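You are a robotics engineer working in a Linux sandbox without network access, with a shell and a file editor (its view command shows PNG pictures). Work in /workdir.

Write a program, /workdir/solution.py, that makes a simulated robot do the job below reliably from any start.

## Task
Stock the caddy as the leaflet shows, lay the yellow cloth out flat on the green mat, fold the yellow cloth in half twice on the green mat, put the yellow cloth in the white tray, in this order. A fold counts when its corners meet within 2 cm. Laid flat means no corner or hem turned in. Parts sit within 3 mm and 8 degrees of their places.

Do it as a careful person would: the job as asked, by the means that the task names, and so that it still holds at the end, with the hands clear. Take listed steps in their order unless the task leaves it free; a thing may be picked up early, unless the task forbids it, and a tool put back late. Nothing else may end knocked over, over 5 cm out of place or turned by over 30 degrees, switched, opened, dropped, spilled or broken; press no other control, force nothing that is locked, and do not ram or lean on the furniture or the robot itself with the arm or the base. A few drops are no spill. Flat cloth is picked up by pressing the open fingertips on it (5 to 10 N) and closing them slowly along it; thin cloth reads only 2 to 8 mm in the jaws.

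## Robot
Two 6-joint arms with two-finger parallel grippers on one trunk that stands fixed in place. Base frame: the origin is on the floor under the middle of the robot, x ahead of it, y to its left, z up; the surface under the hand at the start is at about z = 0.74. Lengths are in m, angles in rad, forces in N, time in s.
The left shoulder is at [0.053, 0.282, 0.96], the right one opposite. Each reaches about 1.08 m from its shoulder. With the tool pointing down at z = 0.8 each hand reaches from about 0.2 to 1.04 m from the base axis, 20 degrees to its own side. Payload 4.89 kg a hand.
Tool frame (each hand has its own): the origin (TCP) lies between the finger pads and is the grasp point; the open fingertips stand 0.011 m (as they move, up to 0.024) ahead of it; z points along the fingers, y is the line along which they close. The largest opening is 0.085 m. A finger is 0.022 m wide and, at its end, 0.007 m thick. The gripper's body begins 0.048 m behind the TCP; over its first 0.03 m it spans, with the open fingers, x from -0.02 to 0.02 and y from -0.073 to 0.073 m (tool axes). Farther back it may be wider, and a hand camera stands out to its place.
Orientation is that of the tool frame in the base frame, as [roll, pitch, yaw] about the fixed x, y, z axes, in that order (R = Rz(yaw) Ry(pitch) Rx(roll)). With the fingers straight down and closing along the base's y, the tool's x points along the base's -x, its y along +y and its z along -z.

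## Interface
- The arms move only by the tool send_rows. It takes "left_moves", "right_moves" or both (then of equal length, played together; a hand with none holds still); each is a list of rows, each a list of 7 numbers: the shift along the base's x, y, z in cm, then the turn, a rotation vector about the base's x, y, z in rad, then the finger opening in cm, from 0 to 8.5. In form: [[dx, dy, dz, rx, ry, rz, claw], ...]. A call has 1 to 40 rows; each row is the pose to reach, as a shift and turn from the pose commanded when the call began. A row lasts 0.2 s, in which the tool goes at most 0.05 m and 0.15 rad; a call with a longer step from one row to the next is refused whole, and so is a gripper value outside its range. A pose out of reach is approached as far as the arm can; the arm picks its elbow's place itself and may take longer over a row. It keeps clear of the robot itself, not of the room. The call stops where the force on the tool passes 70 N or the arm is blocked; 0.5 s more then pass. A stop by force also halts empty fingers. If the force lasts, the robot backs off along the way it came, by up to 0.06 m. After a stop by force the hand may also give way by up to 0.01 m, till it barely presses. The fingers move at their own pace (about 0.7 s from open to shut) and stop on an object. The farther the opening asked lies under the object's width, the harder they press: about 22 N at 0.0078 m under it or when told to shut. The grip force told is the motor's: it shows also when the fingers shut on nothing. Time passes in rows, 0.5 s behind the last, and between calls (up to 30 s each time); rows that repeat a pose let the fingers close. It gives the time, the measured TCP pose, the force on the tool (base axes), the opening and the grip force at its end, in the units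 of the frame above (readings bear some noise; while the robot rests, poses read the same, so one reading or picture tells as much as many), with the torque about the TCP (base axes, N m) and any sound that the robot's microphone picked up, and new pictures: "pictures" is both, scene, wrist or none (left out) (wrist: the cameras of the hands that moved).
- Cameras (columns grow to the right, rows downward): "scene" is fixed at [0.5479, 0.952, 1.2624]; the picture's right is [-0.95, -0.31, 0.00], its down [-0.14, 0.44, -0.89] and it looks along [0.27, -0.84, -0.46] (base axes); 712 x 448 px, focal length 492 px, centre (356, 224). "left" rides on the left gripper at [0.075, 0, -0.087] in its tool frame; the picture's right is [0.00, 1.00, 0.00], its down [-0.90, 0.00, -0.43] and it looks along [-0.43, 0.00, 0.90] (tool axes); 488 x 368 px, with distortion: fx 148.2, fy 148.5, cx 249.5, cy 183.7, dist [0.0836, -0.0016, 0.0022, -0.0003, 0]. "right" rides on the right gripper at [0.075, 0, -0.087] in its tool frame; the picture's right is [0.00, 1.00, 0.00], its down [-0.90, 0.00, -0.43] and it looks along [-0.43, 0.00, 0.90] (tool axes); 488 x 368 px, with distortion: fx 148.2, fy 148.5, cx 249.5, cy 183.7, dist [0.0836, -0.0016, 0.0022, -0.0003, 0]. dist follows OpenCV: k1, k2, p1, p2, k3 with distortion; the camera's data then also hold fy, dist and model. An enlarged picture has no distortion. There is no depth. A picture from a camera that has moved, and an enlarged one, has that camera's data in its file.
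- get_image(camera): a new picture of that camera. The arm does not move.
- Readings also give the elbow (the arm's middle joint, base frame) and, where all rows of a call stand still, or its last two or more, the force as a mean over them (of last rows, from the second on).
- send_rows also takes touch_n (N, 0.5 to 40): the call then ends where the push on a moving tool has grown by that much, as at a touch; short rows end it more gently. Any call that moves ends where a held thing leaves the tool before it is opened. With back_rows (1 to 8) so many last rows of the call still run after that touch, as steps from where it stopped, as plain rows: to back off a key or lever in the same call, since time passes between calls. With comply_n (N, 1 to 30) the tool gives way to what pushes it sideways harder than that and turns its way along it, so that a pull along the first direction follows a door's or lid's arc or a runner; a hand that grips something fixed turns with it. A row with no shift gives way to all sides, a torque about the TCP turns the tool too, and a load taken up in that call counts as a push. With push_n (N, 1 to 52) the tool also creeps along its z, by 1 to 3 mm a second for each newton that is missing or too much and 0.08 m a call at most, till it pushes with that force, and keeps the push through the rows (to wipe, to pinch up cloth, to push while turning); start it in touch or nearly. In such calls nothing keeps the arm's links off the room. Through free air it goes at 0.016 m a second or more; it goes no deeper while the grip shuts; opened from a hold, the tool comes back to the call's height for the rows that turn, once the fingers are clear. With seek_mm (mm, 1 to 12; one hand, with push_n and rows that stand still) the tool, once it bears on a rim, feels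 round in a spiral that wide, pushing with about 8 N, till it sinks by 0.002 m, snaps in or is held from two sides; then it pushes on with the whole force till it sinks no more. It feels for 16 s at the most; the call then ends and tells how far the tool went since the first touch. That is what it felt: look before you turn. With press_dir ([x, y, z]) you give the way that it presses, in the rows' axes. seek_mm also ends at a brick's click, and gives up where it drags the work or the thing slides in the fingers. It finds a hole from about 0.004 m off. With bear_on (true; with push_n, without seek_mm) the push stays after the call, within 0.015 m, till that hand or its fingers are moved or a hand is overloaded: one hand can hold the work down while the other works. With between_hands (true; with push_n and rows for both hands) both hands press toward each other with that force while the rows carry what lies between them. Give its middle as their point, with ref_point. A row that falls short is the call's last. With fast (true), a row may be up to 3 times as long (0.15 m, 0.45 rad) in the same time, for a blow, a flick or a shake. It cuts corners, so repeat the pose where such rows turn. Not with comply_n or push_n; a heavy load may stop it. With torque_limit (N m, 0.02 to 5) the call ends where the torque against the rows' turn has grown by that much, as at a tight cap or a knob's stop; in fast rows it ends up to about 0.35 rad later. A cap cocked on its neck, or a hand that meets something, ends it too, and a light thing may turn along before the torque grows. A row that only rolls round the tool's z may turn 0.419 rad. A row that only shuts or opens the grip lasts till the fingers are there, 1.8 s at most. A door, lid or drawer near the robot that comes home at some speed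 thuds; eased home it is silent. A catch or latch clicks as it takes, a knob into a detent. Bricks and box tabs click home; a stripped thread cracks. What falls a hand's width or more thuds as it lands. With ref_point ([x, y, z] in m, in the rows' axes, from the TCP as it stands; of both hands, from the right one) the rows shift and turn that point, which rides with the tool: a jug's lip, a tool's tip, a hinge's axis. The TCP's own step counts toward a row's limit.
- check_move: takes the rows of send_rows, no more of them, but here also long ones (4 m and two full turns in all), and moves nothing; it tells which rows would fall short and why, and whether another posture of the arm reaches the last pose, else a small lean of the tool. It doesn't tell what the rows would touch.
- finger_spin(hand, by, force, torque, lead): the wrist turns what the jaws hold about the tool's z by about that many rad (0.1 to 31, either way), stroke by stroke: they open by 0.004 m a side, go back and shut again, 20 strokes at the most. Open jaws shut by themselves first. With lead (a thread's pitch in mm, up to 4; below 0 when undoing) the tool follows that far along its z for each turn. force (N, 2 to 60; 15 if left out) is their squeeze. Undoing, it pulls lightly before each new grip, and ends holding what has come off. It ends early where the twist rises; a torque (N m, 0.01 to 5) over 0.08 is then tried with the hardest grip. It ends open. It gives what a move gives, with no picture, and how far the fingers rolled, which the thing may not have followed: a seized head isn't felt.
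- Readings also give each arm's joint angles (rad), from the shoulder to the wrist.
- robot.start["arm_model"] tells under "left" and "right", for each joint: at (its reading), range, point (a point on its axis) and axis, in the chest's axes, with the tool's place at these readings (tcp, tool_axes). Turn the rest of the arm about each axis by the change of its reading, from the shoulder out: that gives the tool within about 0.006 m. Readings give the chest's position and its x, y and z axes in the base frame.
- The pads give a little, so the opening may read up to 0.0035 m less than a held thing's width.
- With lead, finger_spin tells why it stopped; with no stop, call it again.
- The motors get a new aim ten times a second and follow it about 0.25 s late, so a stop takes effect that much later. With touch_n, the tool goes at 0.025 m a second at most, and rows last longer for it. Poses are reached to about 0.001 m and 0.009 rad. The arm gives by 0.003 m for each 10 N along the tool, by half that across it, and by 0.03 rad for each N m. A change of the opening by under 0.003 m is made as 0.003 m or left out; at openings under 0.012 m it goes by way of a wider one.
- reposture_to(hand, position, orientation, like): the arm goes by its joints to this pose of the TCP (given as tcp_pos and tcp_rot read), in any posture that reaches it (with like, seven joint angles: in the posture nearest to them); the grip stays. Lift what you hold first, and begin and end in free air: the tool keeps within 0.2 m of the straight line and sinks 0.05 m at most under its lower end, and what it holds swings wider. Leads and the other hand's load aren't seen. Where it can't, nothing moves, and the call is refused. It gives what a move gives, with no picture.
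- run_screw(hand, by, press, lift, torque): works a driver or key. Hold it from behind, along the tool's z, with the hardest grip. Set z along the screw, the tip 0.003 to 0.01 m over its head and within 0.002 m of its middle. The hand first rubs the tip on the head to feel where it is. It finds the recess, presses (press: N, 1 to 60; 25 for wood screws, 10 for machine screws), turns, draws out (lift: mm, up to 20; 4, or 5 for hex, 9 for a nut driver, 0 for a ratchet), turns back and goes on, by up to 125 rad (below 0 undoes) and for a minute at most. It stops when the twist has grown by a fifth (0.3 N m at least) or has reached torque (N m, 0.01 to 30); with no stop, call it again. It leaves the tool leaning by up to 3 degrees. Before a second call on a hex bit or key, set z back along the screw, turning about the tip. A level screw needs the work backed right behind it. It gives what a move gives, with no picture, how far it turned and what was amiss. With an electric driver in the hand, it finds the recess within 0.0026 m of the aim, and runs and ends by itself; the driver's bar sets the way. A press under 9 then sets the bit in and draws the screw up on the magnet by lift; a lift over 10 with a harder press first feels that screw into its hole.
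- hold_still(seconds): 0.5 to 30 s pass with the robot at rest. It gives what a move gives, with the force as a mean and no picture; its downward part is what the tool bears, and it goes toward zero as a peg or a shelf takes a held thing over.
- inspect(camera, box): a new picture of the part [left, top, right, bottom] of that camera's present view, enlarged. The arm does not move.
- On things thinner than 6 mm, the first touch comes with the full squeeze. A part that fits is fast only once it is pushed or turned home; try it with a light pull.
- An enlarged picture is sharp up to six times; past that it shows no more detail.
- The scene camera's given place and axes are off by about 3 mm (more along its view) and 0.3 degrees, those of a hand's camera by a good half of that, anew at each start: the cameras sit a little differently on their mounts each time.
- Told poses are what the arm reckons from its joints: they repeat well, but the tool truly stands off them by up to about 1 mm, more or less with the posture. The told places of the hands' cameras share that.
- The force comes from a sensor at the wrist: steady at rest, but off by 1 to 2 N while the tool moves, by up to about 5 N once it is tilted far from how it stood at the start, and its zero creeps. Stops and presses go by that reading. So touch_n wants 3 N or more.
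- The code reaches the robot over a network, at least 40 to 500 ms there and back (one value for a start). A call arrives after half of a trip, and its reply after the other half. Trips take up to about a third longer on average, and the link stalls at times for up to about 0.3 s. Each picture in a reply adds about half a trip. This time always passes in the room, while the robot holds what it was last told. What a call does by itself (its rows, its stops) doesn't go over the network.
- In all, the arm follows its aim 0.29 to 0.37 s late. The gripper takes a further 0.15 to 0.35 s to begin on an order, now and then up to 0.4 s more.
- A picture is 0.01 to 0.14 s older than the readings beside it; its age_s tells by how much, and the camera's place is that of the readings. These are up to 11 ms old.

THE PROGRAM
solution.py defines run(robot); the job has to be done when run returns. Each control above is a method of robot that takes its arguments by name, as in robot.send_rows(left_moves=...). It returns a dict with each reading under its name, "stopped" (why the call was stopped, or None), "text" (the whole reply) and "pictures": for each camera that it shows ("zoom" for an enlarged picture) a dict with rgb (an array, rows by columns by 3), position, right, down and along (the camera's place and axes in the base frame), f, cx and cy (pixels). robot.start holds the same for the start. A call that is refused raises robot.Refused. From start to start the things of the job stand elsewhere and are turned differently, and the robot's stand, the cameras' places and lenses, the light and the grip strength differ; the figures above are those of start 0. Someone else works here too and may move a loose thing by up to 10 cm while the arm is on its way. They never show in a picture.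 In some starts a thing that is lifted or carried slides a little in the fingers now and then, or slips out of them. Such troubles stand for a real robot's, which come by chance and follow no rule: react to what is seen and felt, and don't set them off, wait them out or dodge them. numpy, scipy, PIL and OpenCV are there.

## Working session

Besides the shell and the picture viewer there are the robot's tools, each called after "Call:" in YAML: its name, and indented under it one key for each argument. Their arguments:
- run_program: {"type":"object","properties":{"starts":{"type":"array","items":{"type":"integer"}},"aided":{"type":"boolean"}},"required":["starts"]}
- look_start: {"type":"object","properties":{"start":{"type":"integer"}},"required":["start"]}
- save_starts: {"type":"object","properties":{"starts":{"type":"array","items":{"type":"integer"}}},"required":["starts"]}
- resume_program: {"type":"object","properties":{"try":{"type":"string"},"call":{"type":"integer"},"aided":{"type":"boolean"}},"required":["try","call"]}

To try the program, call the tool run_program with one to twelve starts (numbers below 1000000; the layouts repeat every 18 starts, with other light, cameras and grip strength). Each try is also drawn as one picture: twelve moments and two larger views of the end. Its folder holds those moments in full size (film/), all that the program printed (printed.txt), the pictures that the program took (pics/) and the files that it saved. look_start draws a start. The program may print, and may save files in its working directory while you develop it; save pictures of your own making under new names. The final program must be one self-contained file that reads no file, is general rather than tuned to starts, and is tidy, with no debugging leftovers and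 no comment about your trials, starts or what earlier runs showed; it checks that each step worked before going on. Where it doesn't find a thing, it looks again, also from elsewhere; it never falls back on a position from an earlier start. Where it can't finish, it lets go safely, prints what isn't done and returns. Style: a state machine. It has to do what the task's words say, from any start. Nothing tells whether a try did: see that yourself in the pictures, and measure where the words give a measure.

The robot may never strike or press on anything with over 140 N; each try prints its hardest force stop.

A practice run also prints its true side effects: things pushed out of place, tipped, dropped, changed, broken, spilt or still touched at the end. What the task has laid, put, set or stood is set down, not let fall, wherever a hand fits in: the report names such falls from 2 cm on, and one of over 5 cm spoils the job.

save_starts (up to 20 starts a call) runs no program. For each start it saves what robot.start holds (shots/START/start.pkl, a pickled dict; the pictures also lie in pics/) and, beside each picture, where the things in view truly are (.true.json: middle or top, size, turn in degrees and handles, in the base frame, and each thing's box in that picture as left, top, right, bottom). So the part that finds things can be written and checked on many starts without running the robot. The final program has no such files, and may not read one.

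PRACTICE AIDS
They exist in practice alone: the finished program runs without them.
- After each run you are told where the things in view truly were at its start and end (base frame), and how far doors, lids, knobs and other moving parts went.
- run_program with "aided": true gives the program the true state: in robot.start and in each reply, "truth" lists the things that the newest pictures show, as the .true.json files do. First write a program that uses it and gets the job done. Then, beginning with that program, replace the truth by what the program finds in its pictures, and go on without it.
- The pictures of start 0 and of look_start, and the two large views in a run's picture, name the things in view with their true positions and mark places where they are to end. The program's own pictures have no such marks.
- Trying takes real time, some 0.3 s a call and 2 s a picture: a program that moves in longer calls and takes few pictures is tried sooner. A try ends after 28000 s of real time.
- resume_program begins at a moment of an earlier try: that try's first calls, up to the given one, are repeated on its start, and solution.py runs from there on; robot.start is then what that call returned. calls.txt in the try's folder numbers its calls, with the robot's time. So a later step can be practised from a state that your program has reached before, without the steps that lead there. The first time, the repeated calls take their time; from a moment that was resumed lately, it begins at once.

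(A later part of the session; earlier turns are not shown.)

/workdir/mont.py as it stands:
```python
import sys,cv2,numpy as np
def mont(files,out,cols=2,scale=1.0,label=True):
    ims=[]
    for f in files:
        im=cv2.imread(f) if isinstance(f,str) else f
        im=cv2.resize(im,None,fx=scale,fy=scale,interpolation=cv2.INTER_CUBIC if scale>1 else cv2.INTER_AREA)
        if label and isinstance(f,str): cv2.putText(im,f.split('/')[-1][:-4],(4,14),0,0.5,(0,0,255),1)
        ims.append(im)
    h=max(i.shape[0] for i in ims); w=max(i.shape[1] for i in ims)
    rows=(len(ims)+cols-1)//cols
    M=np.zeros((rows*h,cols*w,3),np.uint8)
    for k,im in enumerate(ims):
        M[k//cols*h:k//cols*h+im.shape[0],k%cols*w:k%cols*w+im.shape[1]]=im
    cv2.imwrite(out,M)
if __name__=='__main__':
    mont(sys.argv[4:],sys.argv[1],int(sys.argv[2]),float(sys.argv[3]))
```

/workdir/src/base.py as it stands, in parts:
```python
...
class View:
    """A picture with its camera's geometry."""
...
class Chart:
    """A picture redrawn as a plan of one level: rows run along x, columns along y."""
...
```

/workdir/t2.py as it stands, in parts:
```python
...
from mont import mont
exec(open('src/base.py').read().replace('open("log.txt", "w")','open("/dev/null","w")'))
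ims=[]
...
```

Call:
run_program:
  starts: [0,1,2,3,4,5,6,7,8,9,10,11]
  aided: true

```text
start 0: the program ran to its end; ended at 154 s after 95 calls; force stops 0; side effects: none; picture: runs/008_start0/film.png
truly, at the start (base frame, m): air blower middle [0.714, 0.305, 0.802], turned -87.0 degrees; acetone dropper middle [0.736, 0.206, 0.785], turned 82.0 degrees; alcohol dropper middle [0.827, 0.185, 0.785], turned 103.0 degrees; swab tube middle [0.786, 0.275, 0.787], turned 131.0 degrees; inspection loupe middle [0.674, 0.237, 0.763], turned -80.0 degrees; lens tissue pack middle [0.709, 0.521, 0.771], turned 114.0 degrees; finger cot tub middle [0.777, 0.381, 0.765], turned -3.0 degrees; lens brush middle [0.696, 0.436, 0.786], turned -100.0 degrees; yellow cloth middle [0.731, -0.386, 0.759], its own corners [[0.697, -0.3, 0.741], [0.743, -0.351, 0.741], [0.735, -0.356, 0.778], [0.627, -0.472, 0.741]], 29% lying open; green mat top [0.82, -0.02, 0.742], turned -90.0 degrees; white tray top [0.999, -0.338, 0.744], turned -70.0 degrees; white tray middle [0.999, -0.338, 0.752], turned -70.0 degrees; cleaning caddy middle [0.89, 0.34, 0.754], turned -90.0 degrees
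truly, at the end (base frame, m): air blower middle [0.714, 0.305, 0.802], turned -87.0 degrees; acetone dropper middle [0.736, 0.206, 0.785], turned 82.0 degrees; alcohol dropper middle [0.827, 0.185, 0.785], turned 103.0 degrees; swab tube middle [0.786, 0.275, 0.787], turned 131.0 degrees; inspection loupe middle [0.674, 0.237, 0.763], turned -80.0 degrees; lens tissue pack middle [0.709, 0.521, 0.771], turned 114.0 degrees; finger cot tub middle [0.777, 0.381, 0.765], turned -3.0 degrees; lens brush middle [0.696, 0.436, 0.786], turned -100.0 degrees; yellow cloth middle [0.745, 0.002, 0.749], its own corners [[0.767, -0.032, 0.743], [0.763, -0.197, 0.743], [0.78, -0.022, 0.743], [0.72, 0.141, 0.743]], 64% lying open; green mat top [0.82, -0.02, 0.742], turned -90.0 degrees; white tray top [0.999, -0.338, 0.744], turned -70.0 degrees; cleaning caddy middle [0.89, 0.34, 0.754], turned -90.0 degrees

start 1: the program crashed; ended at 128 s after 95 calls; force stops 0; side effects: none; picture: runs/008_start1/film.png
truly, at the start (base frame, m): air blower middle [0.829, 0.534, 0.802], turned 78.0 degrees; acetone dropper middle [0.76, 0.582, 0.785], turned 126.0 degrees; alcohol dropper middle [0.748, 0.435, 0.785], turned -114.0 degrees; swab tube middle [0.816, 0.217, 0.787], turned 15.0 degrees; inspection loupe middle [0.782, 0.289, 0.763], turned -80.0 degrees; lens tissue pack middle [0.706, 0.213, 0.771], turned -151.0 degrees; finger cot tub middle [0.784, 0.362, 0.765], turned 28.0 degrees; lens brush middle [0.805, 0.416, 0.786], turned -81.0 degrees; yellow cloth middle [0.774, -0.375, 0.757], its own corners [[0.737, -0.29, 0.75], [0.803, -0.334, 0.741], [0.824, -0.336, 0.752], [0.682, -0.425, 0.741]], 24% lying open; white tray top [1.061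, -0.327, 0.744], turned -83.0 degrees
truly, at the end (base frame, m): air blower middle [0.829, 0.534, 0.802], turned 78.0 degrees; acetone dropper middle [0.76, 0.582, 0.785], turned 126.0 degrees; alcohol dropper middle [0.748, 0.435, 0.785], turned -114.0 degrees; swab tube middle [0.816, 0.217, 0.787], turned 15.0 degrees; inspection loupe middle [0.782, 0.289, 0.763], turned -80.0 degrees; lens tissue pack middle [0.706, 0.213, 0.771], turned -151.0 degrees; finger cot tub middle [0.784, 0.362, 0.765], turned 28.0 degrees; lens brush middle [0.805, 0.416, 0.786], turned -81.0 degrees; yellow cloth middle [0.845, 0.0, 0.752], its own corners [[0.828, -0.05, 0.746], [0.84, -0.187, 0.763], [0.693, -0.019, 0.743], [0.876, 0.151, 0.743]], 58% lying open; green mat top [0.87, -0.02, 0.742], turned -90.0 degrees; white tray top [1.061, -0.327, 0.744], turned -83.0 degrees; cleaning caddy middle [0.94, 0.34, 0.754], turned -90.0 degrees; leaflet middle [1.181, 0.361, 0.873], turned -85.0 degrees
Traceback (most recent call last):
  File "solution.py", line 517, in run
    p,r=w.corner_pose(h,c,var)
        ~~~~~~~~~~~~~^^^^^^^^^
  File "solution.py", line 374, in corner_pose
    return self.pinch_pose(h,c.tip+c.inward*var['inset'],c.inward,near)
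           ~~~~~~~~~~~~~~~^^^^^^^^^^^^^^^^^^^^^^^^^^^^^^^^^^^^^^^^^^^^^
  File "solution.py", line 325, in pinch_pose
    raise Failure("out of reach")
<run_path>.Failure: out of reach

start 2: the program ran to its end; ended at 154 s after 82 calls; force stops 0; side effects: none; picture: runs/008_start2/film.png
truly, at the start (base frame, m): air blower middle [0.675, 0.298, 0.802], turned 11.0 degrees; acetone dropper middle [0.912, 0.545, 0.785], turned -122.0 degrees; alcohol dropper middle [0.726, 0.484, 0.785], turned 168.0 degrees; swab tube middle [0.782, 0.422, 0.787], turned -135.0 degrees; inspection loupe middle [0.601, 0.021, 0.763], turned 76.0 degrees; lens tissue pack middle [0.716, 0.566, 0.771], turned 134.0 degrees; finger cot tub middle [0.784, 0.277, 0.765], turned -65.0 degrees; lens brush middle [0.658, 0.426, 0.786], turned -96.0 degrees; yellow cloth middle [0.73, -0.333, 0.757], its own corners [[0.696, -0.244, 0.741], [0.782, -0.28, 0.742], [0.783, -0.289, 0.746], [0.622, -0.39, 0.741]], 26% lying open; green mat top [0.82, -0.02, 0.742], turned -90.0 degrees; white tray top [1.053, -0.322, 0.744], turned -55.0 degrees; cleaning caddy middle [0.89, 0.34, 0.754], turned -90.0 degrees
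truly, at the end (base frame, m): air blower middle [0.675, 0.298, 0.802], turned 11.0 degrees; acetone dropper middle [0.912, 0.545, 0.785], turned -122.0 degrees; alcohol dropper middle [0.726, 0.484, 0.785], turned 168.0 degrees; swab tube middle [0.782, 0.422, 0.787], turned -135.0 degrees; inspection loupe middle [0.601, 0.021, 0.763], turned 76.0 degrees; lens tissue pack middle [0.716, 0.566, 0.771], turned 134.0 degrees; finger cot tub middle [0.784, 0.277, 0.765], turned -65.0 degrees; lens brush middle [0.658, 0.426, 0.786], turned -96.0 degrees; yellow cloth middle [0.797, 0.035, 0.75], its own corners [[0.787, 0.004, 0.743], [0.874, -0.144, 0.751], [0.776, -0.038, 0.746], [0.748, 0.148, 0.757]], 54% lying open; green mat top [0.82, -0.02, 0.742], turned -90.0 degrees; white tray top [1.053, -0.322, 0.744], turned -55.0 degrees; cleaning caddy middle [0.89, 0.34, 0.754], turned -90.0 degrees; leaflet middle [1.129, 0.315, 0.873], turned -81.0 degrees

start 3: the program ran to its end; ended at 151 s after 95 calls; force stops 0; side effects: none; picture: runs/008_start3/film.png
truly, at the start (base frame, m): air blower middle [0.745, 0.204, 0.802], turned 85.0 degrees; acetone dropper middle [0.623, 0.156, 0.785], turned 19.0 degrees; alcohol dropper middle [0.877, 0.483, 0.785], turned -155.0 degrees; swab tube middle [0.637, 0.403, 0.787], turned 43.0 degrees; inspection loupe middle [0.798, 0.128, 0.764], turned 34.0 degrees; lens tissue pack middle [0.653, 0.484, 0.771], turned -76.0 degrees; finger cot tub middle [0.77, 0.273, 0.765], turned 15.0 degrees; lens brush middle [0.636, 0.274, 0.786], turned -95.0 degrees; yellow cloth middle [0.739, -0.445, 0.758], its own corners [[0.695, -0.36, 0.744], [0.763, -0.383, 0.742], [0.787, -0.411, 0.759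], [0.634, -0.516, 0.741]], 30% lying open; green mat top [0.82, -0.07, 0.742], turned -90.0 degrees; white tray top [1.005, -0.379, 0.744], turned -88.0 degrees
truly, at the end (base frame, m): air blower middle [0.745, 0.204, 0.802], turned 85.0 degrees; acetone dropper middle [0.623, 0.156, 0.785], turned 19.0 degrees; alcohol dropper middle [0.877, 0.483, 0.785], turned -155.0 degrees; swab tube middle [0.637, 0.403, 0.787], turned 43.0 degrees; inspection loupe middle [0.799, 0.136, 0.763], turned 36.0 degrees; lens tissue pack middle [0.653, 0.484, 0.771], turned -76.0 degrees; finger cot tub middle [0.77, 0.273, 0.765], turned 15.0 degrees; lens brush middle [0.636, 0.274, 0.786], turned -95.0 degrees; yellow cloth middle [0.803, -0.016, 0.75], its own corners [[0.662, -0.051, 0.743], [0.854, -0.203, 0.743], [0.759, -0.052, 0.743], [0.797, 0.12, 0.772]], 59% lying open; green mat top [0.82, -0.07, 0.742], turned -90.0 degrees; white tray top [1.005, -0.379, 0.744], turned -88.0 degrees; cleaning caddy middle [0.89, 0.29, 0.754], turned -90.0 degrees; leaflet middle [1.163, 0.256, 0.873], turned -88.0 degrees

start 4: the program ran to its end; ended at 170 s after 95 calls; force stops 0; side effects: none; picture: runs/008_start4/film.png
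truly, at the start (base frame, m): air blower middle [0.719, 0.278, 0.802], turned -97.0 degrees; acetone dropper middle [0.621, 0.379, 0.785], turned -100.0 degrees; alcohol dropper middle [0.65, 0.483, 0.785], turned 34.0 degrees; swab tube middle [0.785, 0.213, 0.787], turned 52.0 degrees; inspection loupe middle [0.705, 0.195, 0.763], turned -122.0 degrees; lens tissue pack middle [0.751, 0.44, 0.771], turned -11.0 degrees; finger cot tub middle [0.765, 0.13, 0.765], turned -42.0 degrees; lens brush middle [0.629, 0.302, 0.786], turned -92.0 degrees; yellow cloth middle [0.708, -0.403, 0.758], its own corners [[0.668, -0.313, 0.741], [0.75, -0.349, 0.743], [0.763, -0.375, 0.75], [0.599, -0.436, 0.741]], 27% lying open; green mat top [0.82, -0.07, 0.742], turned -90.0 degrees; white tray top [1.015, -0.374, 0.744], turned -79.0 degrees
truly, at the end (base frame, m): air blower middle [0.719, 0.278, 0.802], turned -97.0 degrees; acetone dropper middle [0.621, 0.379, 0.785], turned -100.0 degrees; alcohol dropper middle [0.65, 0.483, 0.785], turned 34.0 degrees; swab tube middle [0.785, 0.213, 0.787], turned 52.0 degrees; inspection loupe middle [0.705, 0.195, 0.763], turned -122.0 degrees; lens tissue pack middle [0.751, 0.44, 0.771], turned -11.0 degrees; finger cot tub middle [0.765, 0.13, 0.765], turned -42.0 degrees; lens brush middle [0.629, 0.302, 0.786], turned -92.0 degrees; yellow cloth middle [0.783, -0.004, 0.755], its own corners [[0.788, 0.027, 0.743], [0.82, -0.17, 0.751], [0.659, -0.072, 0.743], [0.766, 0.061, 0.746]], 43% lying open; green mat top [0.82, -0.07, 0.742], turned -90.0 degrees; white tray top [1.015, -0.374, 0.744], turned -79.0 degrees; cleaning caddy middle [0.89, 0.29, 0.754], turned -90.0 degrees; leaflet middle [1.179, 0.116, 0.873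], turned -89.0 degrees

start 5: the program ran to its end; ended at 163 s after 109 calls; force stops 0; side effects: none; picture: runs/008_start5/film.png
truly, at the start (base frame, m): air blower middle [0.781, 0.209, 0.802], turned -16.0 degrees; acetone dropper middle [0.707, 0.46, 0.785], turned -130.0 degrees; alcohol dropper middle [0.695, 0.191, 0.785], turned 140.0 degrees; swab tube middle [0.823, 0.289, 0.787], turned 0.0 degrees; inspection loupe middle [0.771, 0.308, 0.763], turned -100.0 degrees; lens tissue pack middle [0.785, 0.409, 0.771], turned 47.0 degrees; finger cot tub middle [0.786, 0.14, 0.765], turned -67.0 degrees; lens brush middle [0.689, 0.284, 0.786], turned -109.0 degrees; yellow cloth middle [0.771, -0.395, 0.758], its own corners [[0.725, -0.301, 0.741], [0.796, -0.323, 0.744], [0.807, -0.346, 0.767], [0.696, -0.52, 0.741]], 31% lying open; green mat top [0.87, -0.07, 0.742], turned -90.0 degrees; white tray top [1.092, -0.367, 0.744], turned -68.0 degrees
truly, at the end (base frame, m): air blower middle [0.781, 0.209, 0.802], turned -16.0 degrees; acetone dropper middle [0.707, 0.46, 0.785], turned -130.0 degrees; alcohol dropper middle [0.695, 0.191, 0.785], turned 140.0 degrees; swab tube middle [0.823, 0.289, 0.787], turned 0.0 degrees; inspection loupe middle [0.771, 0.308, 0.763], turned -100.0 degrees; lens tissue pack middle [0.785, 0.409, 0.771], turned 47.0 degrees; finger cot tub middle [0.786, 0.14, 0.765], turned -67.0 degrees; lens brush middle [0.689, 0.284, 0.786], turned -109.0 degrees; yellow cloth middle [0.776, -0.03, 0.757], its own corners [[0.696, -0.06, 0.743], [0.77, -0.128, 0.743], [0.866, -0.091, 0.743], [0.752, 0.022, 0.743]], 26% lying open; green mat top [0.87, -0.07, 0.742], turned -90.0 degrees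; white tray top [1.092, -0.367, 0.744], turned -68.0 degrees; cleaning caddy middle [0.94, 0.29, 0.754], turned -90.0 degrees

start 6: the program ran to its end; ended at 166 s after 95 calls; force stops 0; side effects: none; picture: runs/008_start6/film.png
truly, at the start (base frame, m): air blower middle [0.932, 0.526, 0.802], turned -87.0 degrees; acetone dropper middle [0.836, 0.424, 0.785], turned 69.0 degrees; alcohol dropper middle [0.761, 0.556, 0.785], turned -146.0 degrees; swab tube middle [0.687, 0.313, 0.787], turned -136.0 degrees; inspection loupe middle [0.747, 0.28, 0.763], turned 89.0 degrees; lens tissue pack middle [0.83, 0.284, 0.771], turned -103.0 degrees; finger cot tub middle [0.745, 0.198, 0.765], turned -87.0 degrees; lens brush middle [0.691, 0.266, 0.786], turned -101.0 degrees; yellow cloth middle [0.766, -0.376, 0.757], its own corners [[0.73, -0.285, 0.746], [0.806, -0.333, 0.743], [0.811, -0.349, 0.77], [0.663, -0.429, 0.741]], 30% lying open; green mat top [0.87, -0.02, 0.742], turned -90.0 degrees; white tray top [1.028, -0.371, 0.744], turned -73.0 degrees; cleaning caddy middle [0.94, 0.34, 0.754], turned -90.0 degrees
truly, at the end (base frame, m): air blower middle [0.932, 0.526, 0.802], turned -87.0 degrees; acetone dropper middle [0.836, 0.424, 0.785], turned 69.0 degrees; alcohol dropper middle [0.761, 0.556, 0.785], turned -146.0 degrees; swab tube middle [0.687, 0.313, 0.787], turned -136.0 degrees; inspection loupe middle [0.747, 0.28, 0.763], turned 89.0 degrees; lens tissue pack middle [0.83, 0.284, 0.771], turned -103.0 degrees; finger cot tub middle [0.745, 0.198, 0.765], turned -87.0 degrees; lens brush middle [0.691, 0.266, 0.786], turned -101.0 degrees; yellow cloth middle [0.816, -0.024, 0.753], its own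 corners [[0.753, -0.082, 0.748], [0.793, -0.193, 0.745], [0.839, -0.053, 0.743], [0.826, 0.166, 0.75]], 52% lying open; green mat top [0.87, -0.02, 0.742], turned -90.0 degrees; white tray top [1.028, -0.371, 0.744], turned -73.0 degrees; cleaning caddy middle [0.94, 0.34, 0.754], turned -90.0 degrees; leaflet middle [1.181, 0.358, 0.873], turned -87.0 degrees

start 7: the program crashed; ended at 105 s after 69 calls; force stops 0; side effects: none; picture: runs/008_start7/film.png
truly, at the start (base frame, m): air blower middle [0.815, 0.31, 0.802], turned -40.0 degrees; acetone dropper middle [0.798, 0.562, 0.785], turned 101.0 degrees; alcohol dropper middle [0.81, 0.221, 0.785], turned -75.0 degrees; swab tube middle [0.708, 0.237, 0.787], turned 93.0 degrees; inspection loupe middle [0.735, 0.331, 0.763], turned 83.0 degrees; lens tissue pack middle [0.808, 0.402, 0.771], turned 130.0 degrees; finger cot tub middle [0.704, 0.493, 0.765], turned 166.0 degrees; lens brush middle [0.803, 0.462, 0.786], turned -96.0 degrees; yellow cloth middle [0.773, -0.378, 0.759], its own corners [[0.745, -0.283, 0.741], [0.819, -0.326, 0.743], [0.809, -0.346, 0.771], [0.672, -0.433, 0.741]], 25% lying open; green mat top [0.87, -0.02, 0.742], turned -90.0 degrees; white tray top [1.007, -0.346, 0.744], turned -83.0 degrees; cleaning caddy middle [0.94, 0.34, 0.754], turned -90.0 degrees
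truly, at the end (base frame, m): air blower middle [0.815, 0.31, 0.802], turned -40.0 degrees; acetone dropper middle [0.798, 0.562, 0.785], turned 101.0 degrees; alcohol dropper middle [0.81, 0.221, 0.785], turned -75.0 degrees; swab tube middle [0.708, 0.237, 0.787], turned 93.0 degrees; inspection loupe middle [0.735, 0.331, 0.763], turned 83.0 degrees; lens tissue pack middle [0.808, 0.402, 0.771], turned 130.0 degrees; finger cot tub middle [0.704, 0.493, 0.765], turned 166.0 degrees; lens brush middle [0.803, 0.462, 0.786], turned -96.0 degrees; yellow cloth middle [0.828, -0.054, 0.752], its own corners [[0.829, -0.081, 0.743], [0.828, -0.211, 0.741], [0.828, -0.086, 0.743], [0.842, 0.132, 0.763]], 59% lying open; green mat top [0.87, -0.02, 0.742], turned -90.0 degrees; white tray top [1.007, -0.346, 0.744], turned -83.0 degrees; cleaning caddy middle [0.94, 0.34, 0.754], turned -90.0 degrees; leaflet middle [1.18, 0.224, 0.873], turned -88.0 degrees
Traceback (most recent call last):
  File "solution.py", line 517, in run
    p,r=w.corner_pose(h,c,var)
        ~~~~~~~~~~~~~^^^^^^^^^
  File "solution.py", line 374, in corner_pose
    return self.pinch_pose(h,c.tip+c.inward*var['inset'],c.inward,near)
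           ~~~~~~~~~~~~~~~^^^^^^^^^^^^^^^^^^^^^^^^^^^^^^^^^^^^^^^^^^^^^
  File "solution.py", line 325, in pinch_pose
    raise Failure("out of reach")
<run_path>.Failure: out of reach

start 8: the program ran to its end; ended at 156 s after 108 calls; force stops 0; side effects: none; picture: runs/008_start8/film.png
truly, at the start (base frame, m): air blower middle [0.771, 0.219, 0.802], turned -117.0 degrees; acetone dropper middle [0.771, 0.43, 0.785], turned -159.0 degrees; alcohol dropper middle [0.758, 0.141, 0.785], turned -93.0 degrees; swab tube middle [0.733, 0.493, 0.787], turned -97.0 degrees; inspection loupe middle [0.654, 0.203, 0.763], turned -70.0 degrees; lens tissue pack middle [0.618, 0.311, 0.771], turned 104.0 degrees; finger cot tub middle [0.683, 0.374, 0.765], turned -55.0 degrees; lens brush middle [0.764, 0.288, 0.786], turned -69.0 degrees; yellow cloth middle [0.733, -0.369, 0.759], its own corners [[0.694, -0.279, 0.741], [0.772, -0.318, 0.742], [0.783, -0.343, 0.754], [0.63, -0.43, 0.741]], 28% lying open; green mat top [0.82, -0.07, 0.742], turned -90.0 degrees; white tray top [0.958, -0.396, 0.744], turned -89.0 degrees
truly, at the end (base frame, m): air blower middle [0.771, 0.219, 0.802], turned -117.0 degrees; acetone dropper middle [0.771, 0.43, 0.785], turned -159.0 degrees; alcohol dropper middle [0.763, 0.146, 0.785], turned -93.0 degrees; swab tube middle [0.733, 0.493, 0.787], turned -97.0 degrees; inspection loupe middle [0.654, 0.203, 0.763], turned -70.0 degrees; lens tissue pack middle [0.618, 0.311, 0.771], turned 104.0 degrees; finger cot tub middle [0.683, 0.374, 0.765], turned -55.0 degrees; lens brush middle [0.764, 0.288, 0.786], turned -69.0 degrees; yellow cloth middle [0.737, -0.024, 0.752], its own corners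 [[0.654, -0.073, 0.743], [0.725, -0.202, 0.745], [0.804, -0.061, 0.743], [0.707, 0.149, 0.741]], 46% lying open; green mat top [0.82, -0.07, 0.742], turned -90.0 degrees; white tray top [0.958, -0.396, 0.744], turned -89.0 degrees; cleaning caddy middle [0.89, 0.29, 0.754], turned -90.0 degrees; leaflet middle [1.123, 0.267, 0.873], turned -87.0 degrees

start 9: the program ran to its end; ended at 168 s after 95 calls; force stops 0; side effects: none; picture: runs/008_start9/film.png
truly, at the start (base frame, m): air blower middle [0.709, 0.272, 0.802], turned 57.0 degrees; acetone dropper middle [0.805, 0.45, 0.785], turned -109.0 degrees; alcohol dropper middle [0.752, 0.354, 0.785], turned 64.0 degrees; swab tube middle [0.7, 0.594, 0.787], turned 168.0 degrees; inspection loupe middle [0.832, 0.269, 0.763], turned 149.0 degrees; lens tissue pack middle [0.827, 0.598, 0.771], turned 101.0 degrees; finger cot tub middle [0.727, 0.415, 0.765], turned 109.0 degrees; lens brush middle [0.819, 0.521, 0.786], turned -87.0 degrees; yellow cloth middle [0.787, -0.271, 0.758], its own corners [[0.751, -0.176, 0.741], [0.821, -0.203, 0.743], [0.835, -0.226, 0.755], [0.692, -0.365, 0.741]], 26% lying open; green mat top [0.87, 0.03, 0.742], turned -90.0 degrees; white tray top [1.056, -0.307, 0.744], turned -88.0 degrees
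truly, at the end (base frame, m): air blower middle [0.709, 0.272, 0.802], turned 57.0 degrees; acetone dropper middle [0.805, 0.45, 0.785], turned -109.0 degrees; alcohol dropper middle [0.752, 0.354, 0.785], turned 64.0 degrees; swab tube middle [0.7, 0.594, 0.787], turned 168.0 degrees; inspection loupe middle [0.832, 0.269, 0.763], turned 149.0 degrees; lens tissue pack middle [0.827, 0.598, 0.771], turned 101.0 degrees; finger cot tub middle [0.727, 0.415, 0.765], turned 109.0 degrees; lens brush middle [0.819, 0.521, 0.786], turned -87.0 degrees; yellow cloth middle [0.828, 0.073, 0.754], its own corners [[0.765, 0.077, 0.743], [0.741, -0.088, 0.743], [0.845, 0.054, 0.743], [0.825, 0.179, 0.743]], 41% lying open; green mat top [0.87, 0.03, 0.742], turned -90.0 degrees; white tray top [1.056, -0.307, 0.744], turned -88.0 degrees; cleaning caddy middle [0.94, 0.39, 0.754], turned -90.0 degrees; leaflet middle [1.203, 0.294, 0.873], turned -91.0 degrees

start 10: the program ran to its end; ended at 152 s after 95 calls; force stops 0; side effects: none; picture: runs/008_start10/film.png
truly, at the start (base frame, m): air blower middle [0.734, 0.259, 0.802], turned 102.0 degrees; acetone dropper middle [0.725, 0.153, 0.785], turned 93.0 degrees; alcohol dropper middle [0.834, 0.199, 0.785], turned -170.0 degrees; swab tube middle [0.687, 0.407, 0.787], turned 177.0 degrees; inspection loupe middle [0.82, 0.273, 0.763], turned -50.0 degrees; lens tissue pack middle [0.787, 0.384, 0.771], turned 70.0 degrees; finger cot tub middle [0.778, 0.156, 0.765], turned -6.0 degrees; lens brush middle [0.678, 0.325, 0.786], turned -95.0 degrees; yellow cloth middle [0.754, -0.436, 0.761], its own corners [[0.717, -0.351, 0.748], [0.794, -0.381, 0.741], [0.807, -0.393, 0.754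], [0.671, -0.487, 0.741]], 24% lying open; green mat top [0.87, -0.07, 0.742], turned -90.0 degrees; white tray top [0.981, -0.402, 0.744], turned -92.0 degrees; white tray middle [0.981, -0.402, 0.752], turned -92.0 degrees
truly, at the end (base frame, m): air blower middle [0.734, 0.259, 0.802], turned 102.0 degrees; acetone dropper middle [0.725, 0.153, 0.785], turned 93.0 degrees; alcohol dropper middle [0.834, 0.199, 0.785], turned -170.0 degrees; swab tube middle [0.687, 0.407, 0.787], turned 177.0 degrees; inspection loupe middle [0.82, 0.273, 0.763], turned -50.0 degrees; lens tissue pack middle [0.787, 0.384, 0.771], turned 70.0 degrees; finger cot tub middle [0.778, 0.156, 0.765], turned -6.0 degrees; lens brush middle [0.678, 0.325, 0.786], turned -95.0 degrees; yellow cloth middle [0.829, -0.047, 0.756], its own corners [[0.766, -0.111, 0.753], [0.802, -0.185, 0.743], [0.855, -0.024, 0.743], [0.804, 0.022, 0.772]], 30% lying open; green mat top [0.87, -0.07, 0.742], turned -90.0 degrees; white tray top [0.981, -0.402, 0.744], turned -92.0 degrees; cleaning caddy middle [0.94, 0.29, 0.754], turned -90.0 degrees; leaflet middle [1.193, 0.171, 0.873], turned -85.0 degrees

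start 11: the program ran to its end; ended at 154 s after 95 calls; force stops 0; side effects: none; picture: runs/008_start11/film.png
truly, at the start (base frame, m): air blower middle [0.764, 0.437, 0.802], turned 108.0 degrees; acetone dropper middle [0.629, 0.471, 0.785], turned 69.0 degrees; alcohol dropper middle [0.787, 0.182, 0.785], turned 60.0 degrees; swab tube middle [0.779, 0.236, 0.787], turned -88.0 degrees; inspection loupe middle [0.695, 0.23, 0.763], turned -20.0 degrees; lens tissue pack middle [0.693, 0.56, 0.771], turned 158.0 degrees; finger cot tub middle [0.676, 0.358, 0.765], turned 23.0 degrees; lens brush middle [0.747, 0.302, 0.786], turned -121.0 degrees; yellow cloth middle [0.703, -0.34, 0.759], its own corners [[0.666, -0.254, 0.741], [0.743, -0.28, 0.744], [0.758, -0.297, 0.752], [0.592, -0.385, 0.741]], 25% lying open; green mat top [0.82, -0.02, 0.742], turned -90.0 degrees; white tray top [0.976, -0.361, 0.744], turned -105.0 degrees
truly, at the end (base frame, m): air blower middle [0.764, 0.437, 0.802], turned 108.0 degrees; acetone dropper middle [0.629, 0.471, 0.785], turned 69.0 degrees; alcohol dropper middle [0.787, 0.182, 0.785], turned 60.0 degrees; swab tube middle [0.779, 0.236, 0.787], turned -88.0 degrees; inspection loupe middle [0.695, 0.23, 0.763], turned -20.0 degrees; lens tissue pack middle [0.693, 0.56, 0.771], turned 158.0 degrees; finger cot tub middle [0.676, 0.358, 0.765], turned 23.0 degrees; lens brush middle [0.747, 0.302, 0.786], turned -121.0 degrees; yellow cloth middle [0.782, -0.042, 0.753], its own corners [[0.805, -0.08, 0.743], [0.768, -0.226, 0.746], [0.764, -0.087, 0.751], [0.772, 0.133, 0.743]], 50% lying open; green mat top [0.82, -0.02, 0.742], turned -90.0 degrees; white tray top [0.976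, -0.361, 0.744], turned -105.0 degrees; cleaning caddy middle [0.89, 0.34, 0.754], turned -90.0 degrees; leaflet middle [1.154, 0.196, 0.873], turned -94.0 degrees
```

```bash
cd /workdir; for s in 0 1 2 3 4 5 6 7 8 9 10 11; do grep -h "^RES\|FAIL" runs/008_start$s/log.txt | sed 's/C(\[.*\]//' | cut -c4-100; done
cat > t3.py <<'EOF'
import pickle,glob,numpy as np,cv2,sys
from mont import mont
run=sys.argv[1]; ims=[]
for s in sys.argv[3:]:
  for n in sys.argv[2].split(','):
    for t in 'abc':
        fs=glob.glob(f'runs/{run}_start{s}/z*_{n}{t}.pkl')
        if not fs: ims.append(np.zeros((186,244,3),np.uint8)); continue
        im=pickle.load(open(fs[0],'rb'))['pic']['rgb'][:,:,::-1].copy()
        im=cv2.resize(im,(244,186),interpolation=cv2.INTER_AREA)
        cv2.putText(im,f'{s} {n}{t}',(3,14),0,0.5,(0,0,255),2); ims.append(im)
mont(ims,'tmp/m.png',6,1.0)
EOF
python3 t3.py 008 1,2 0 1 2 3 4 5
```

```text
 45_20_z0 1 0.0028 19.5 0.0028 20.1 0.0028 20.3 z 0.758 off 0.039  a127 b1.1 f8.5)
 45_20_z0 2 0.008 21.0 0.0071 19.5 0.0071 18.6 z 0.757 off 0.003  a115 b2.8 f6.8)
 45_20_z0 3 0.0071 5.8 0.0028 21.6 0.0028 21.1 z 0.756 off 0.005  a116 b2.7 f6.6)
 45_20_z0 4 0.0069 3.3 0.0032 21.7 0.0032 22.1 z 0.751 off 0.009  a140 b0.4 f7.8)
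 45_20_z0 5 0.0028 21.4 0.0028 22.3 0.0028 22.6 z 0.743 off 0.025  a128 b0.5 f7.8)
 45_20_z0 6 0.0112 22.1 0.0108 22.0 0.0108 21.9 z 0.743 off 0.004  a165 b0.0 f13.0)
 45_20_z0 7 0.0071 3.8 0.0032 21.6 0.0032 21.3 z 0.743 off 0.065  a109 b3.0 f5.2)
 45_20_z2 1 0.0022 12.9 0.0022 13.0 0.0019 12.1 z 0.743 off 0.02  a96 b5.1 f6.6)
 45_20_z2 2 0.0022 17.2 0.0022 17.5 0.0022 17.2 z 0.747 off 0.003  a127 b1.3 f8.6)
 45_20_z2 3 0.0033 13.5 0.003 13.2 0.003 13.5 z 0.745 off 0.003  a113 b3.0 f8.1)
 45_20_z2 4 0.0041 7.9 0.0033 6.1 0.0033 5.8 z 0.743 off 0.013  a131 b1.4 f9.4)
 45_20_z2 5 0.0037 5.2 0.0037 5.4 0.0037 5.4 z 0.743 off 0.013  a170 b0.0 f13.5)
 45_20_z2 6 0.0037 7.0 0.0033 6.8 0.0033 6.4 z 0.743 off 0.031  a125 b1.4 f7.8)
 45_20_z2 7 0.0022 11.8 0.0022 12.1 0.0022 11.4 z 0.743 off 0.037  a120 b2.0 f7.3)
 50_28_z3 1 0.0029 6.3 0.0029 5.9 0.0029 6.2 z 0.743 off 0.029  a113 b1.6 f6.2)
 50_28_z3 2 0.0048 5.9 0.0035 0.1 0.0035 0.0 z 0.745 off 0.007  a142 b2.3 f12.6)
 50_28_z3 3 0.0035 1.2 0.0035 1.7 0.0035 1.2 z 0.743 off 0.031  a120 b1.7 f5.6)
 50_28_z3 4 0.0045 3.1 0.0038 2.9 0.0038 2.5 z 0.743 off 0.038  a98 b4.5 f6.5)
 50_28_z3 5 0.0102 21.0 0.0096 18.6 0.0096 18.8 z 0.743 off 0.011  a108 b3.3 f7.1)
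 50_28_z3 6 0.0048 4.9 0.0045 4.5 0.0045 5.1 z 0.757 off 0.027  a153 b0.9 f11.8)
 50_28_z15 1 0.0027 33.0 0.0027 33.0 0.0027 32.6 z 0.749 off 0.054  a110 b1.7 f5.0)
 50_28_z15 2 0.0027 41.9 0.0027 41.2 0.0027 41.9 z 0.75 off 0.045  a124 b0.5 f5.6)
 50_28_z15 3 0.0032 17.0 0.0032 17.7 0.0032 16.3 z 0.78 off 0.024  a160 b1.7 f11.9)
 50_28_z15 4 0.0032 37.6 0.0032 37.4 0.0032 36.9 z 0.775 off 0.017  a116 b0.7 f4.7)
 50_28_z15 5 0.0027 25.5 0.0024 42.0 0.0024 41.4 z 0.776 off 0.015  a122 b0.6 f6.6)
 50_28_z15 6 0.0032 36.7 0.0032 35.8 0.0032 36.4 z 0.777 off 0.016  a144 b2.2 f10.6)
 50_28_z15 7 0.0036 41.3 0.0032 41.6 0.0032 42.0 z 0.772 off 0.018  a109 b1.0 f5.0)
 50_48_z0 1 0.0019 41.8 0.0019 42.5 0.0024 41.5 z 0.743 off 0.016  a134 b0.4 f8.7)
 50_48_z0 2 0.0056 3.9 0.0019 42.3 0.0019 41.6 z 0.751 off 0.063  a116 b1.0 f4.7)
 50_48_z0 3 0.0067 4.5 0.0019 36.5 0.0019 36.6 z 0.745 off 0.029  a104 b4.0 f5.4)
 50_48_z0 4 0.0067 20.4 0.0064 19.5 0.0064 18.8 z 0.743 off 0.039  a56 b10.7 f14.4)
 50_48_z0 5 0.0064 5.8 0.0035 41.4 0.0035 41.4 z 0.748 off 0.033  a107 b0.3 f7.6)
 50_48_z0 6 0.0064 12.6 0.004 42.1 0.004 42.2 z 0.75 off 0.048  a98 b5.2 f6.8)
 50_48_z0 7 0.0072 14.8 0.0032 42.0 0.0032 41.7 z 0.746 off 0.094  a91 b0.8 f1.1)
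 50_48_z2 1 0.0023 17.9 0.0023 18.1 0.0023 18.5 z 0.749 off 0.068  a119 b2.7 f6.3)
 50_48_z2 2 0.0023 39.9 0.0023 39.8 0.0023 39.4 z 0.762 off 0.032  a130 b0.6 f11.7)
 50_48_z2 3 0.0092 35.5 0.005 19.0 0.0053 20.3 z 0.755 off 0.002  a58 b1.7 f5.9)
 50_48_z2 4 0.0053 17.2 0.0043 13.7 0.0043 13.7 z 0.743 off 0.015  a133 b3.8 f14.4)
 50_48_z2 5 0.0017 0.1 0.002 0.1 0.002 0.0 z 0.743 off 0.018  a54 b7.8 f13.7)
 50_48_z2 6 0.0053 19.2 0.0036 14.2 0.004 14.1 z 0.743 off 0.038  a172 b0.0 f16.9)
 50_48_z2 7 0.0076 31.0 0.0053 16.4 0.0056 17.8 z 0.743 off 0.037  a94 b1.2 f6.8)
 50_48_z2 8 0.0089 7.8 0.0059 21.5 0.0059 21.8 z 0.743 off 0.034  a115 b3.1 f9.8)
 56_8_z0 1 0.0021 22.4 0.0021 22.3 0.0021 22.1 z 0.753 off 0.013  a125 b1.6 f6.9)
 56_8_z0 2 0.0108 22.3 0.0103 21.4 0.0103 21.4 z 0.755 off 0.013  a106 b3.7 f6.2)
 56_8_z0 3 0.0076 2.9 0.0023 18.6 0.0023 19.4 z 0.754 off 0.005  a119 b2.6 f7.2)
 56_8_z0 4 0.008 2.3 0.0023 19.0 0.0023 19.8 z 0.75 off 0.003  a137 b0.4 f7.3)
 56_8_z0 5 0.0028 15.1 0.0028 14.6 0.0028 14.6 z 0.75 off 0.005  a142 b0.3 f8.3)
 56_8_z0 6 0.008 2.7 0.0023 18.4 0.0023 18.1 z 0.75 off 0.001  a140 b0.3 f7.5)
 56_8_z0 7 0.0023 18.9 0.0023 18.8 0.0023 19.0 z 0.75 off 0.002  a135 b1.0 f7.7)
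 44_4_z0 1 0.0016 33.9 0.0016 33.8 0.0016 34.1 z 0.752 off 0.012  a128 b1.0 f6.8)
 44_4_z0 2 0.0019 33.4 0.0019 32.6 0.0019 32.5 z 0.752 off 0.015  a134 b0.4 f7.0)
 44_4_z0 3 0.0019 33.9 0.0019 33.6 0.0019 34.4 z 0.757 off 0.017  a139 b0.6 f8.0)
 44_4_z0 4 0.0016 33.3 0.0016 33.6 0.0016 33.8 z 0.752 off 0.012  a139 b0.2 f8.3)
 44_4_z0 5 0.0077 10.0 0.0026 33.9 0.0026 33.6 z 0.763 off 0.021  a119 b1.2 f5.3)
 60_16_z2 1 0.0025 5.9 0.0025 5.0 0.0025 5.0 z 0.748 off 0.011  a90 b2.2 f5.4)
 60_16_z2 2 0.0037 7.0 0.0037 6.5 0.0037 6.3 z 0.746 off 0.011  a74 b7.0 f10.2)
 60_16_z2 3 0.0037 8.0 0.0031 8.4 0.0031 7.5 z 0.746 off 0.008  a146 b1.6 f12.2)
 60_16_z2 4 0.0084 29.1 0.0081 27.3 0.0081 27.3 z 0.743 off 0.033  a81 b6.5 f7.7)
 60_16_z2 5 0.0031 5.2 0.0028 3.7 0.0028 4.0 z 0.751 off 0.007  a67 b6.2 f9.7)
 60_16_z2 6 0.0047 13.7 0.0031 8.0 0.0031 7.7 z 0.744 off 0.004  a109 b1.9 f7.0)
 60_16_z2 7 0.0037 8.4 0.0037 7.5 0.0037 7.5 z 0.741 off 0.011  a89 b3.6 f7.7)
 60_16_z2 8 0.0109 36.9 0.0031 14.2 0.0031 13.9 z 0.741 off 0.002  a108 b1.4 f4.6)
 50_28_z0 1 0.0026 42.2 0.0026 41.5 0.0026 42.4 z 0.761 off 0.051  a82 b6.7 f7.6)
 50_28_z0 2 0.0079 7.9 0.0069 4.6 0.0069 4.1 z 0.747 off 0.063  a111 b3.2 f7.6)
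 50_28_z0 3 0.002 40.9 0.002 40.7 0.002 40.4 z 0.762 off 0.035  a135 b0.5 f9.6)
 50_28_z0 4 0.0073 12.8 0.0026 42.0 0.0026 41.5 z 0.768 off 0.027  a112 b1.7 f8.7)
 50_28_z0 5 0.0059 4.2 0.0026 42.2 0.0026 42.2 z 0.767 off 0.006  a123 b1.0 f11.0)
 50_28_z0 6 0.0083 12.8 0.0063 3.8 0.0069 7.6 z 0.744 off 0.029  a175 b0.0 f14.5)
 50_28_z0 7 0.0056 5.4 0.0036 41.3 0.0036 41.8 z 0.743 off 0.042  a65 b5.8 f9.6)
 50_38_z2 1 0.0031 3.3 0.0031 3.0 0.0036 3.3 z 0.756 off 0.074  a98 b0.3 f3.8)
 50_38_z2 2 0.006 10.5 0.0052 10.2 0.0057 10.2 z 0.757 off 0.059  a177 b0.0 f15.0)
 50_38_z2 3 0.0091 18.3 0.0075 15.5 0.0075 14.9 z 0.763 off 0.052  a166 b0.0 f13.7)
 50_38_z2 4 0.0109 16.6 0.0104 15.2 0.0104 15.2 z 0.771 off 0.013  a175 b0.0 f15.2)
 50_38_z2 5 0.0073 15.8 0.006 10.7 0.006 11.3 z 0.754 off 0.01  a55 b7.7 f13.9)
 50_38_z2 6 0.006 11.2 0.0044 7.5 0.0039 6.7 z 0.75 off 0.007  a106 b0.6 f7.5)
 50_38_z2 7 0.0052 10.5 0.0052 7.7 0.0047 7.5 z 0.772 off 0.016  a149 b0.2 f10.7)
 36_10_z0 1 0.0016 42.5 0.0016 42.9 0.0016 42.8 z 0.743 off 0.016  a110 b3.3 f5.9)
 36_10_z0 2 0.002 42.4 0.002 42.6 0.002 43.1 z 0.743 off 0.004  a115 b3.0 f6.6)
 36_10_z0 3 0.0016 43.0 0.0016 42.7 0.0016 42.1 z 0.743 off 0.004  a114 b2.1 f5.8)
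 36_10_z0 4 0.002 43.2 0.0016 43.0 0.0016 42.8 z 0.745 off 0.013  a104 b4.8 f6.1)
 36_10_z0 5 0.0024 12.1 0.0024 11.8 0.0024 11.9 z 0.743 off 0.081  a80 b2.1 f3.0)
 36_10_z0 6 0.002 42.9 0.002 43.5 0.0016 43.4 z 0.743 off 0.01  a111 b2.0 f6.1)
 36_10_z0 7 0.0024 7.6 0.0024 7.2 0.0024 7.1 z 0.743 off 0.012  a109 b3.5 f6.7)
```

View /workdir/tmp/m.png

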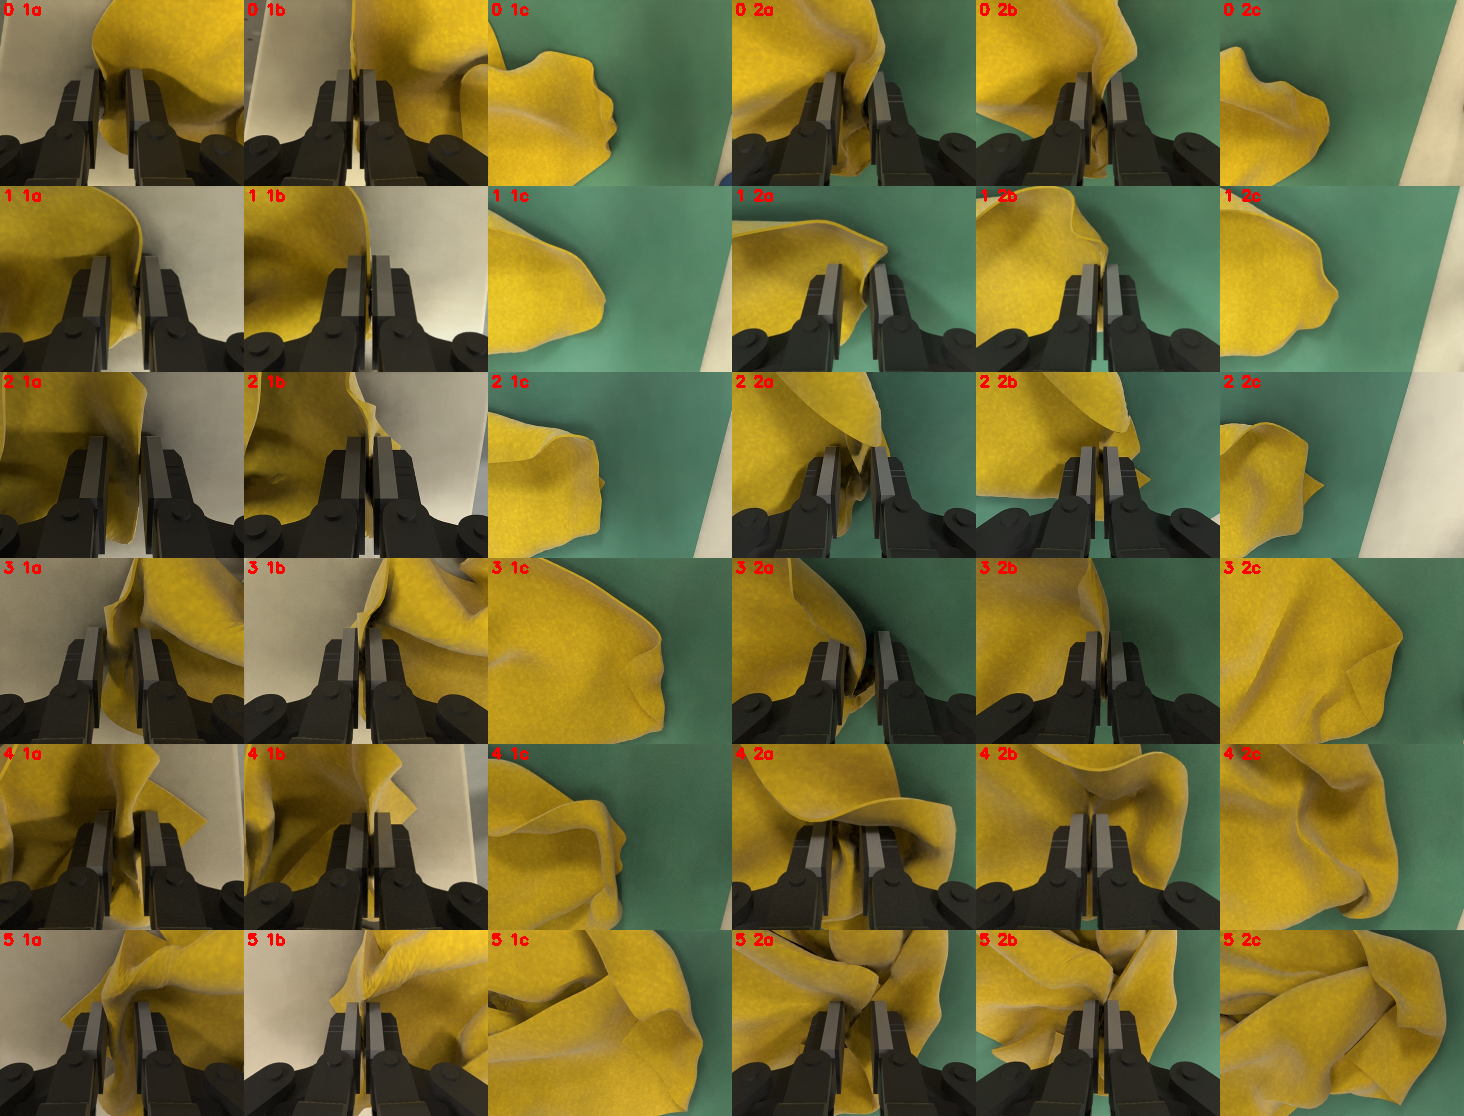

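```bash
cd /workdir && python3 - <<'EOF'
import pickle,glob,numpy as np,cv2,sys
from mont import mont
ims=[]
for s,t in [(6,'1a'),(6,'1b'),(6,'1c'),(7,'1a'),(7,'1b'),(7,'1c'),(8,'1a'),(8,'1b'),(8,'1c'),(11,'1a'),(11,'1b'),(11,'1c')]:
    im=pickle.load(open(glob.glob(f'runs/008_start{s}/z*_{t}.pkl')[0],'rb'))['pic']['rgb'][:,:,::-1].copy()
    im=im[:300,70:420].copy() if t[1]!='c' else im[36:336,70:420].copy()
    cv2.putText(im,f'{s} {t}',(3,14),0,0.5,(0,0,255),2); ims.append(im)
mont(ims,'tmp/m.png',3,1.0)
EOF
```

```text
(no output)
```

View /workdir/tmp/m.png

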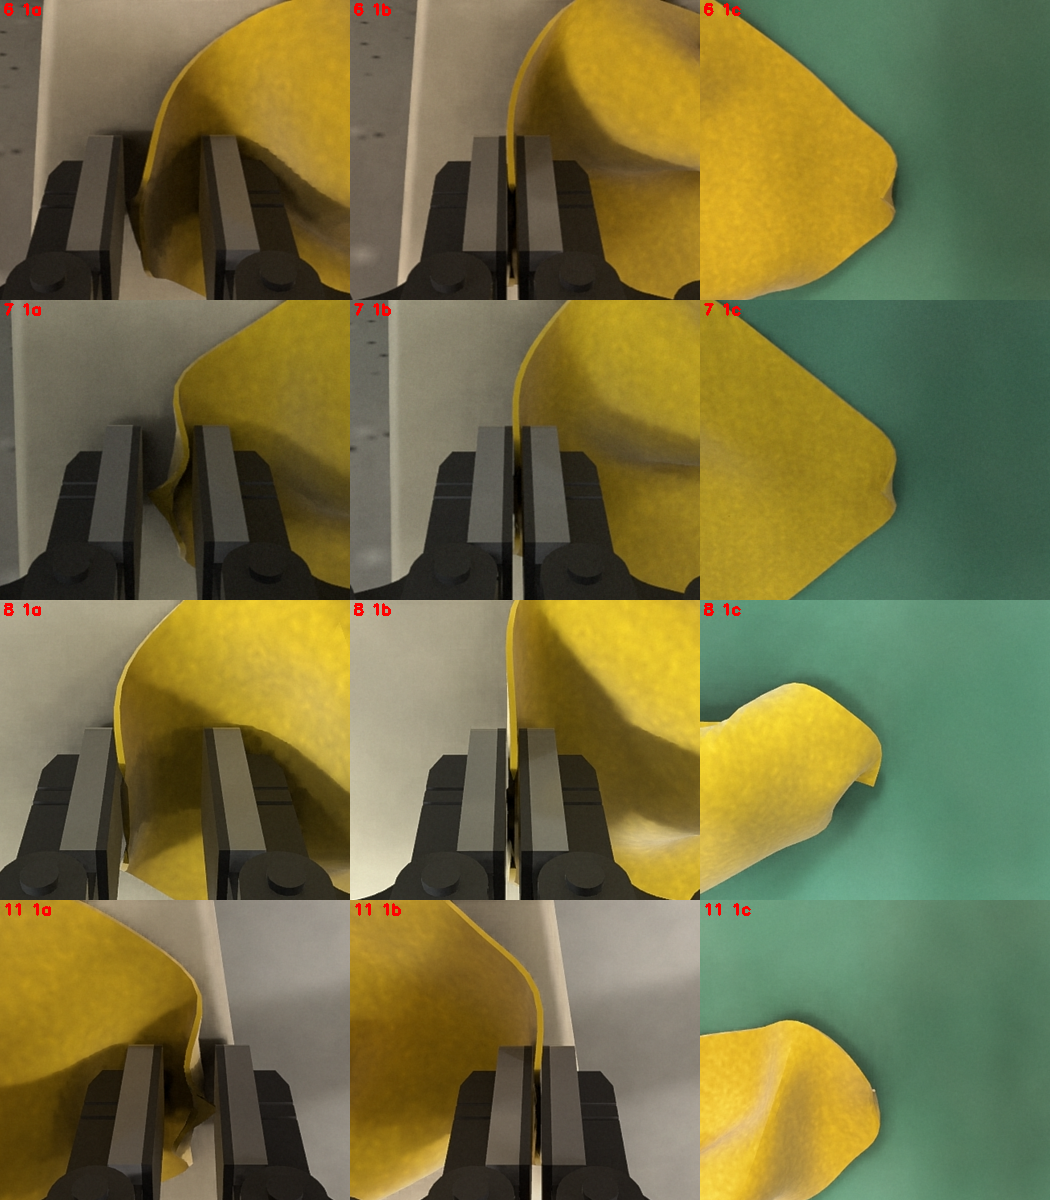

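```bash
cd /workdir
cat > dev.py <<'EOF'
import pickle,glob,json,sys,numpy as np,cv2
from mont import mont
def load(*parts):
    src='\n'.join(open(f'/workdir/src/{p}.py').read() for p in parts).replace('open("log.txt", "w")','open("/dev/null","w")')
    return src
def start(s): return pickle.load(open(f'/workdir/shots/{s}/start.pkl','rb'))
def things(s):
    out={}
    for f in sorted(glob.glob(f'/workdir/shots/{s}/pics/*.true.json')):
        d=json.load(open(f))
        for t in (d if isinstance(d,list) else d['things']): out.setdefault(t['name'],{}).update(t)
    return out
EOF
python3 - <<'EOF'
from dev import *
exec(load('base'))
ims=[]
for s in range(0,18,2):
    d=start(s); T=things(s)
    c=T.get('cleaning caddy',{}).get('centre'); m=T.get('green mat',{}).get('top') or [c[0]-0.07,c[1]-0.36]
    v=View(d['pictures']['right'])
    ch=Chart(v,(m[0]-0.36,m[1]-0.6),(m[0]-0.1,m[1]+0.2),0.74,0.0015)
    im=ch.rgb[:,:,::-1].copy(); r=int(0.12/0.0015); im[r,::6]=(0,0,255)
    cv2.putText(im,str(s),(3,14),0,0.5,(0,0,255),2); ims.append(im)
mont(ims,'tmp/m.png',3,1.0)
EOF
```

```text
(no output)
```

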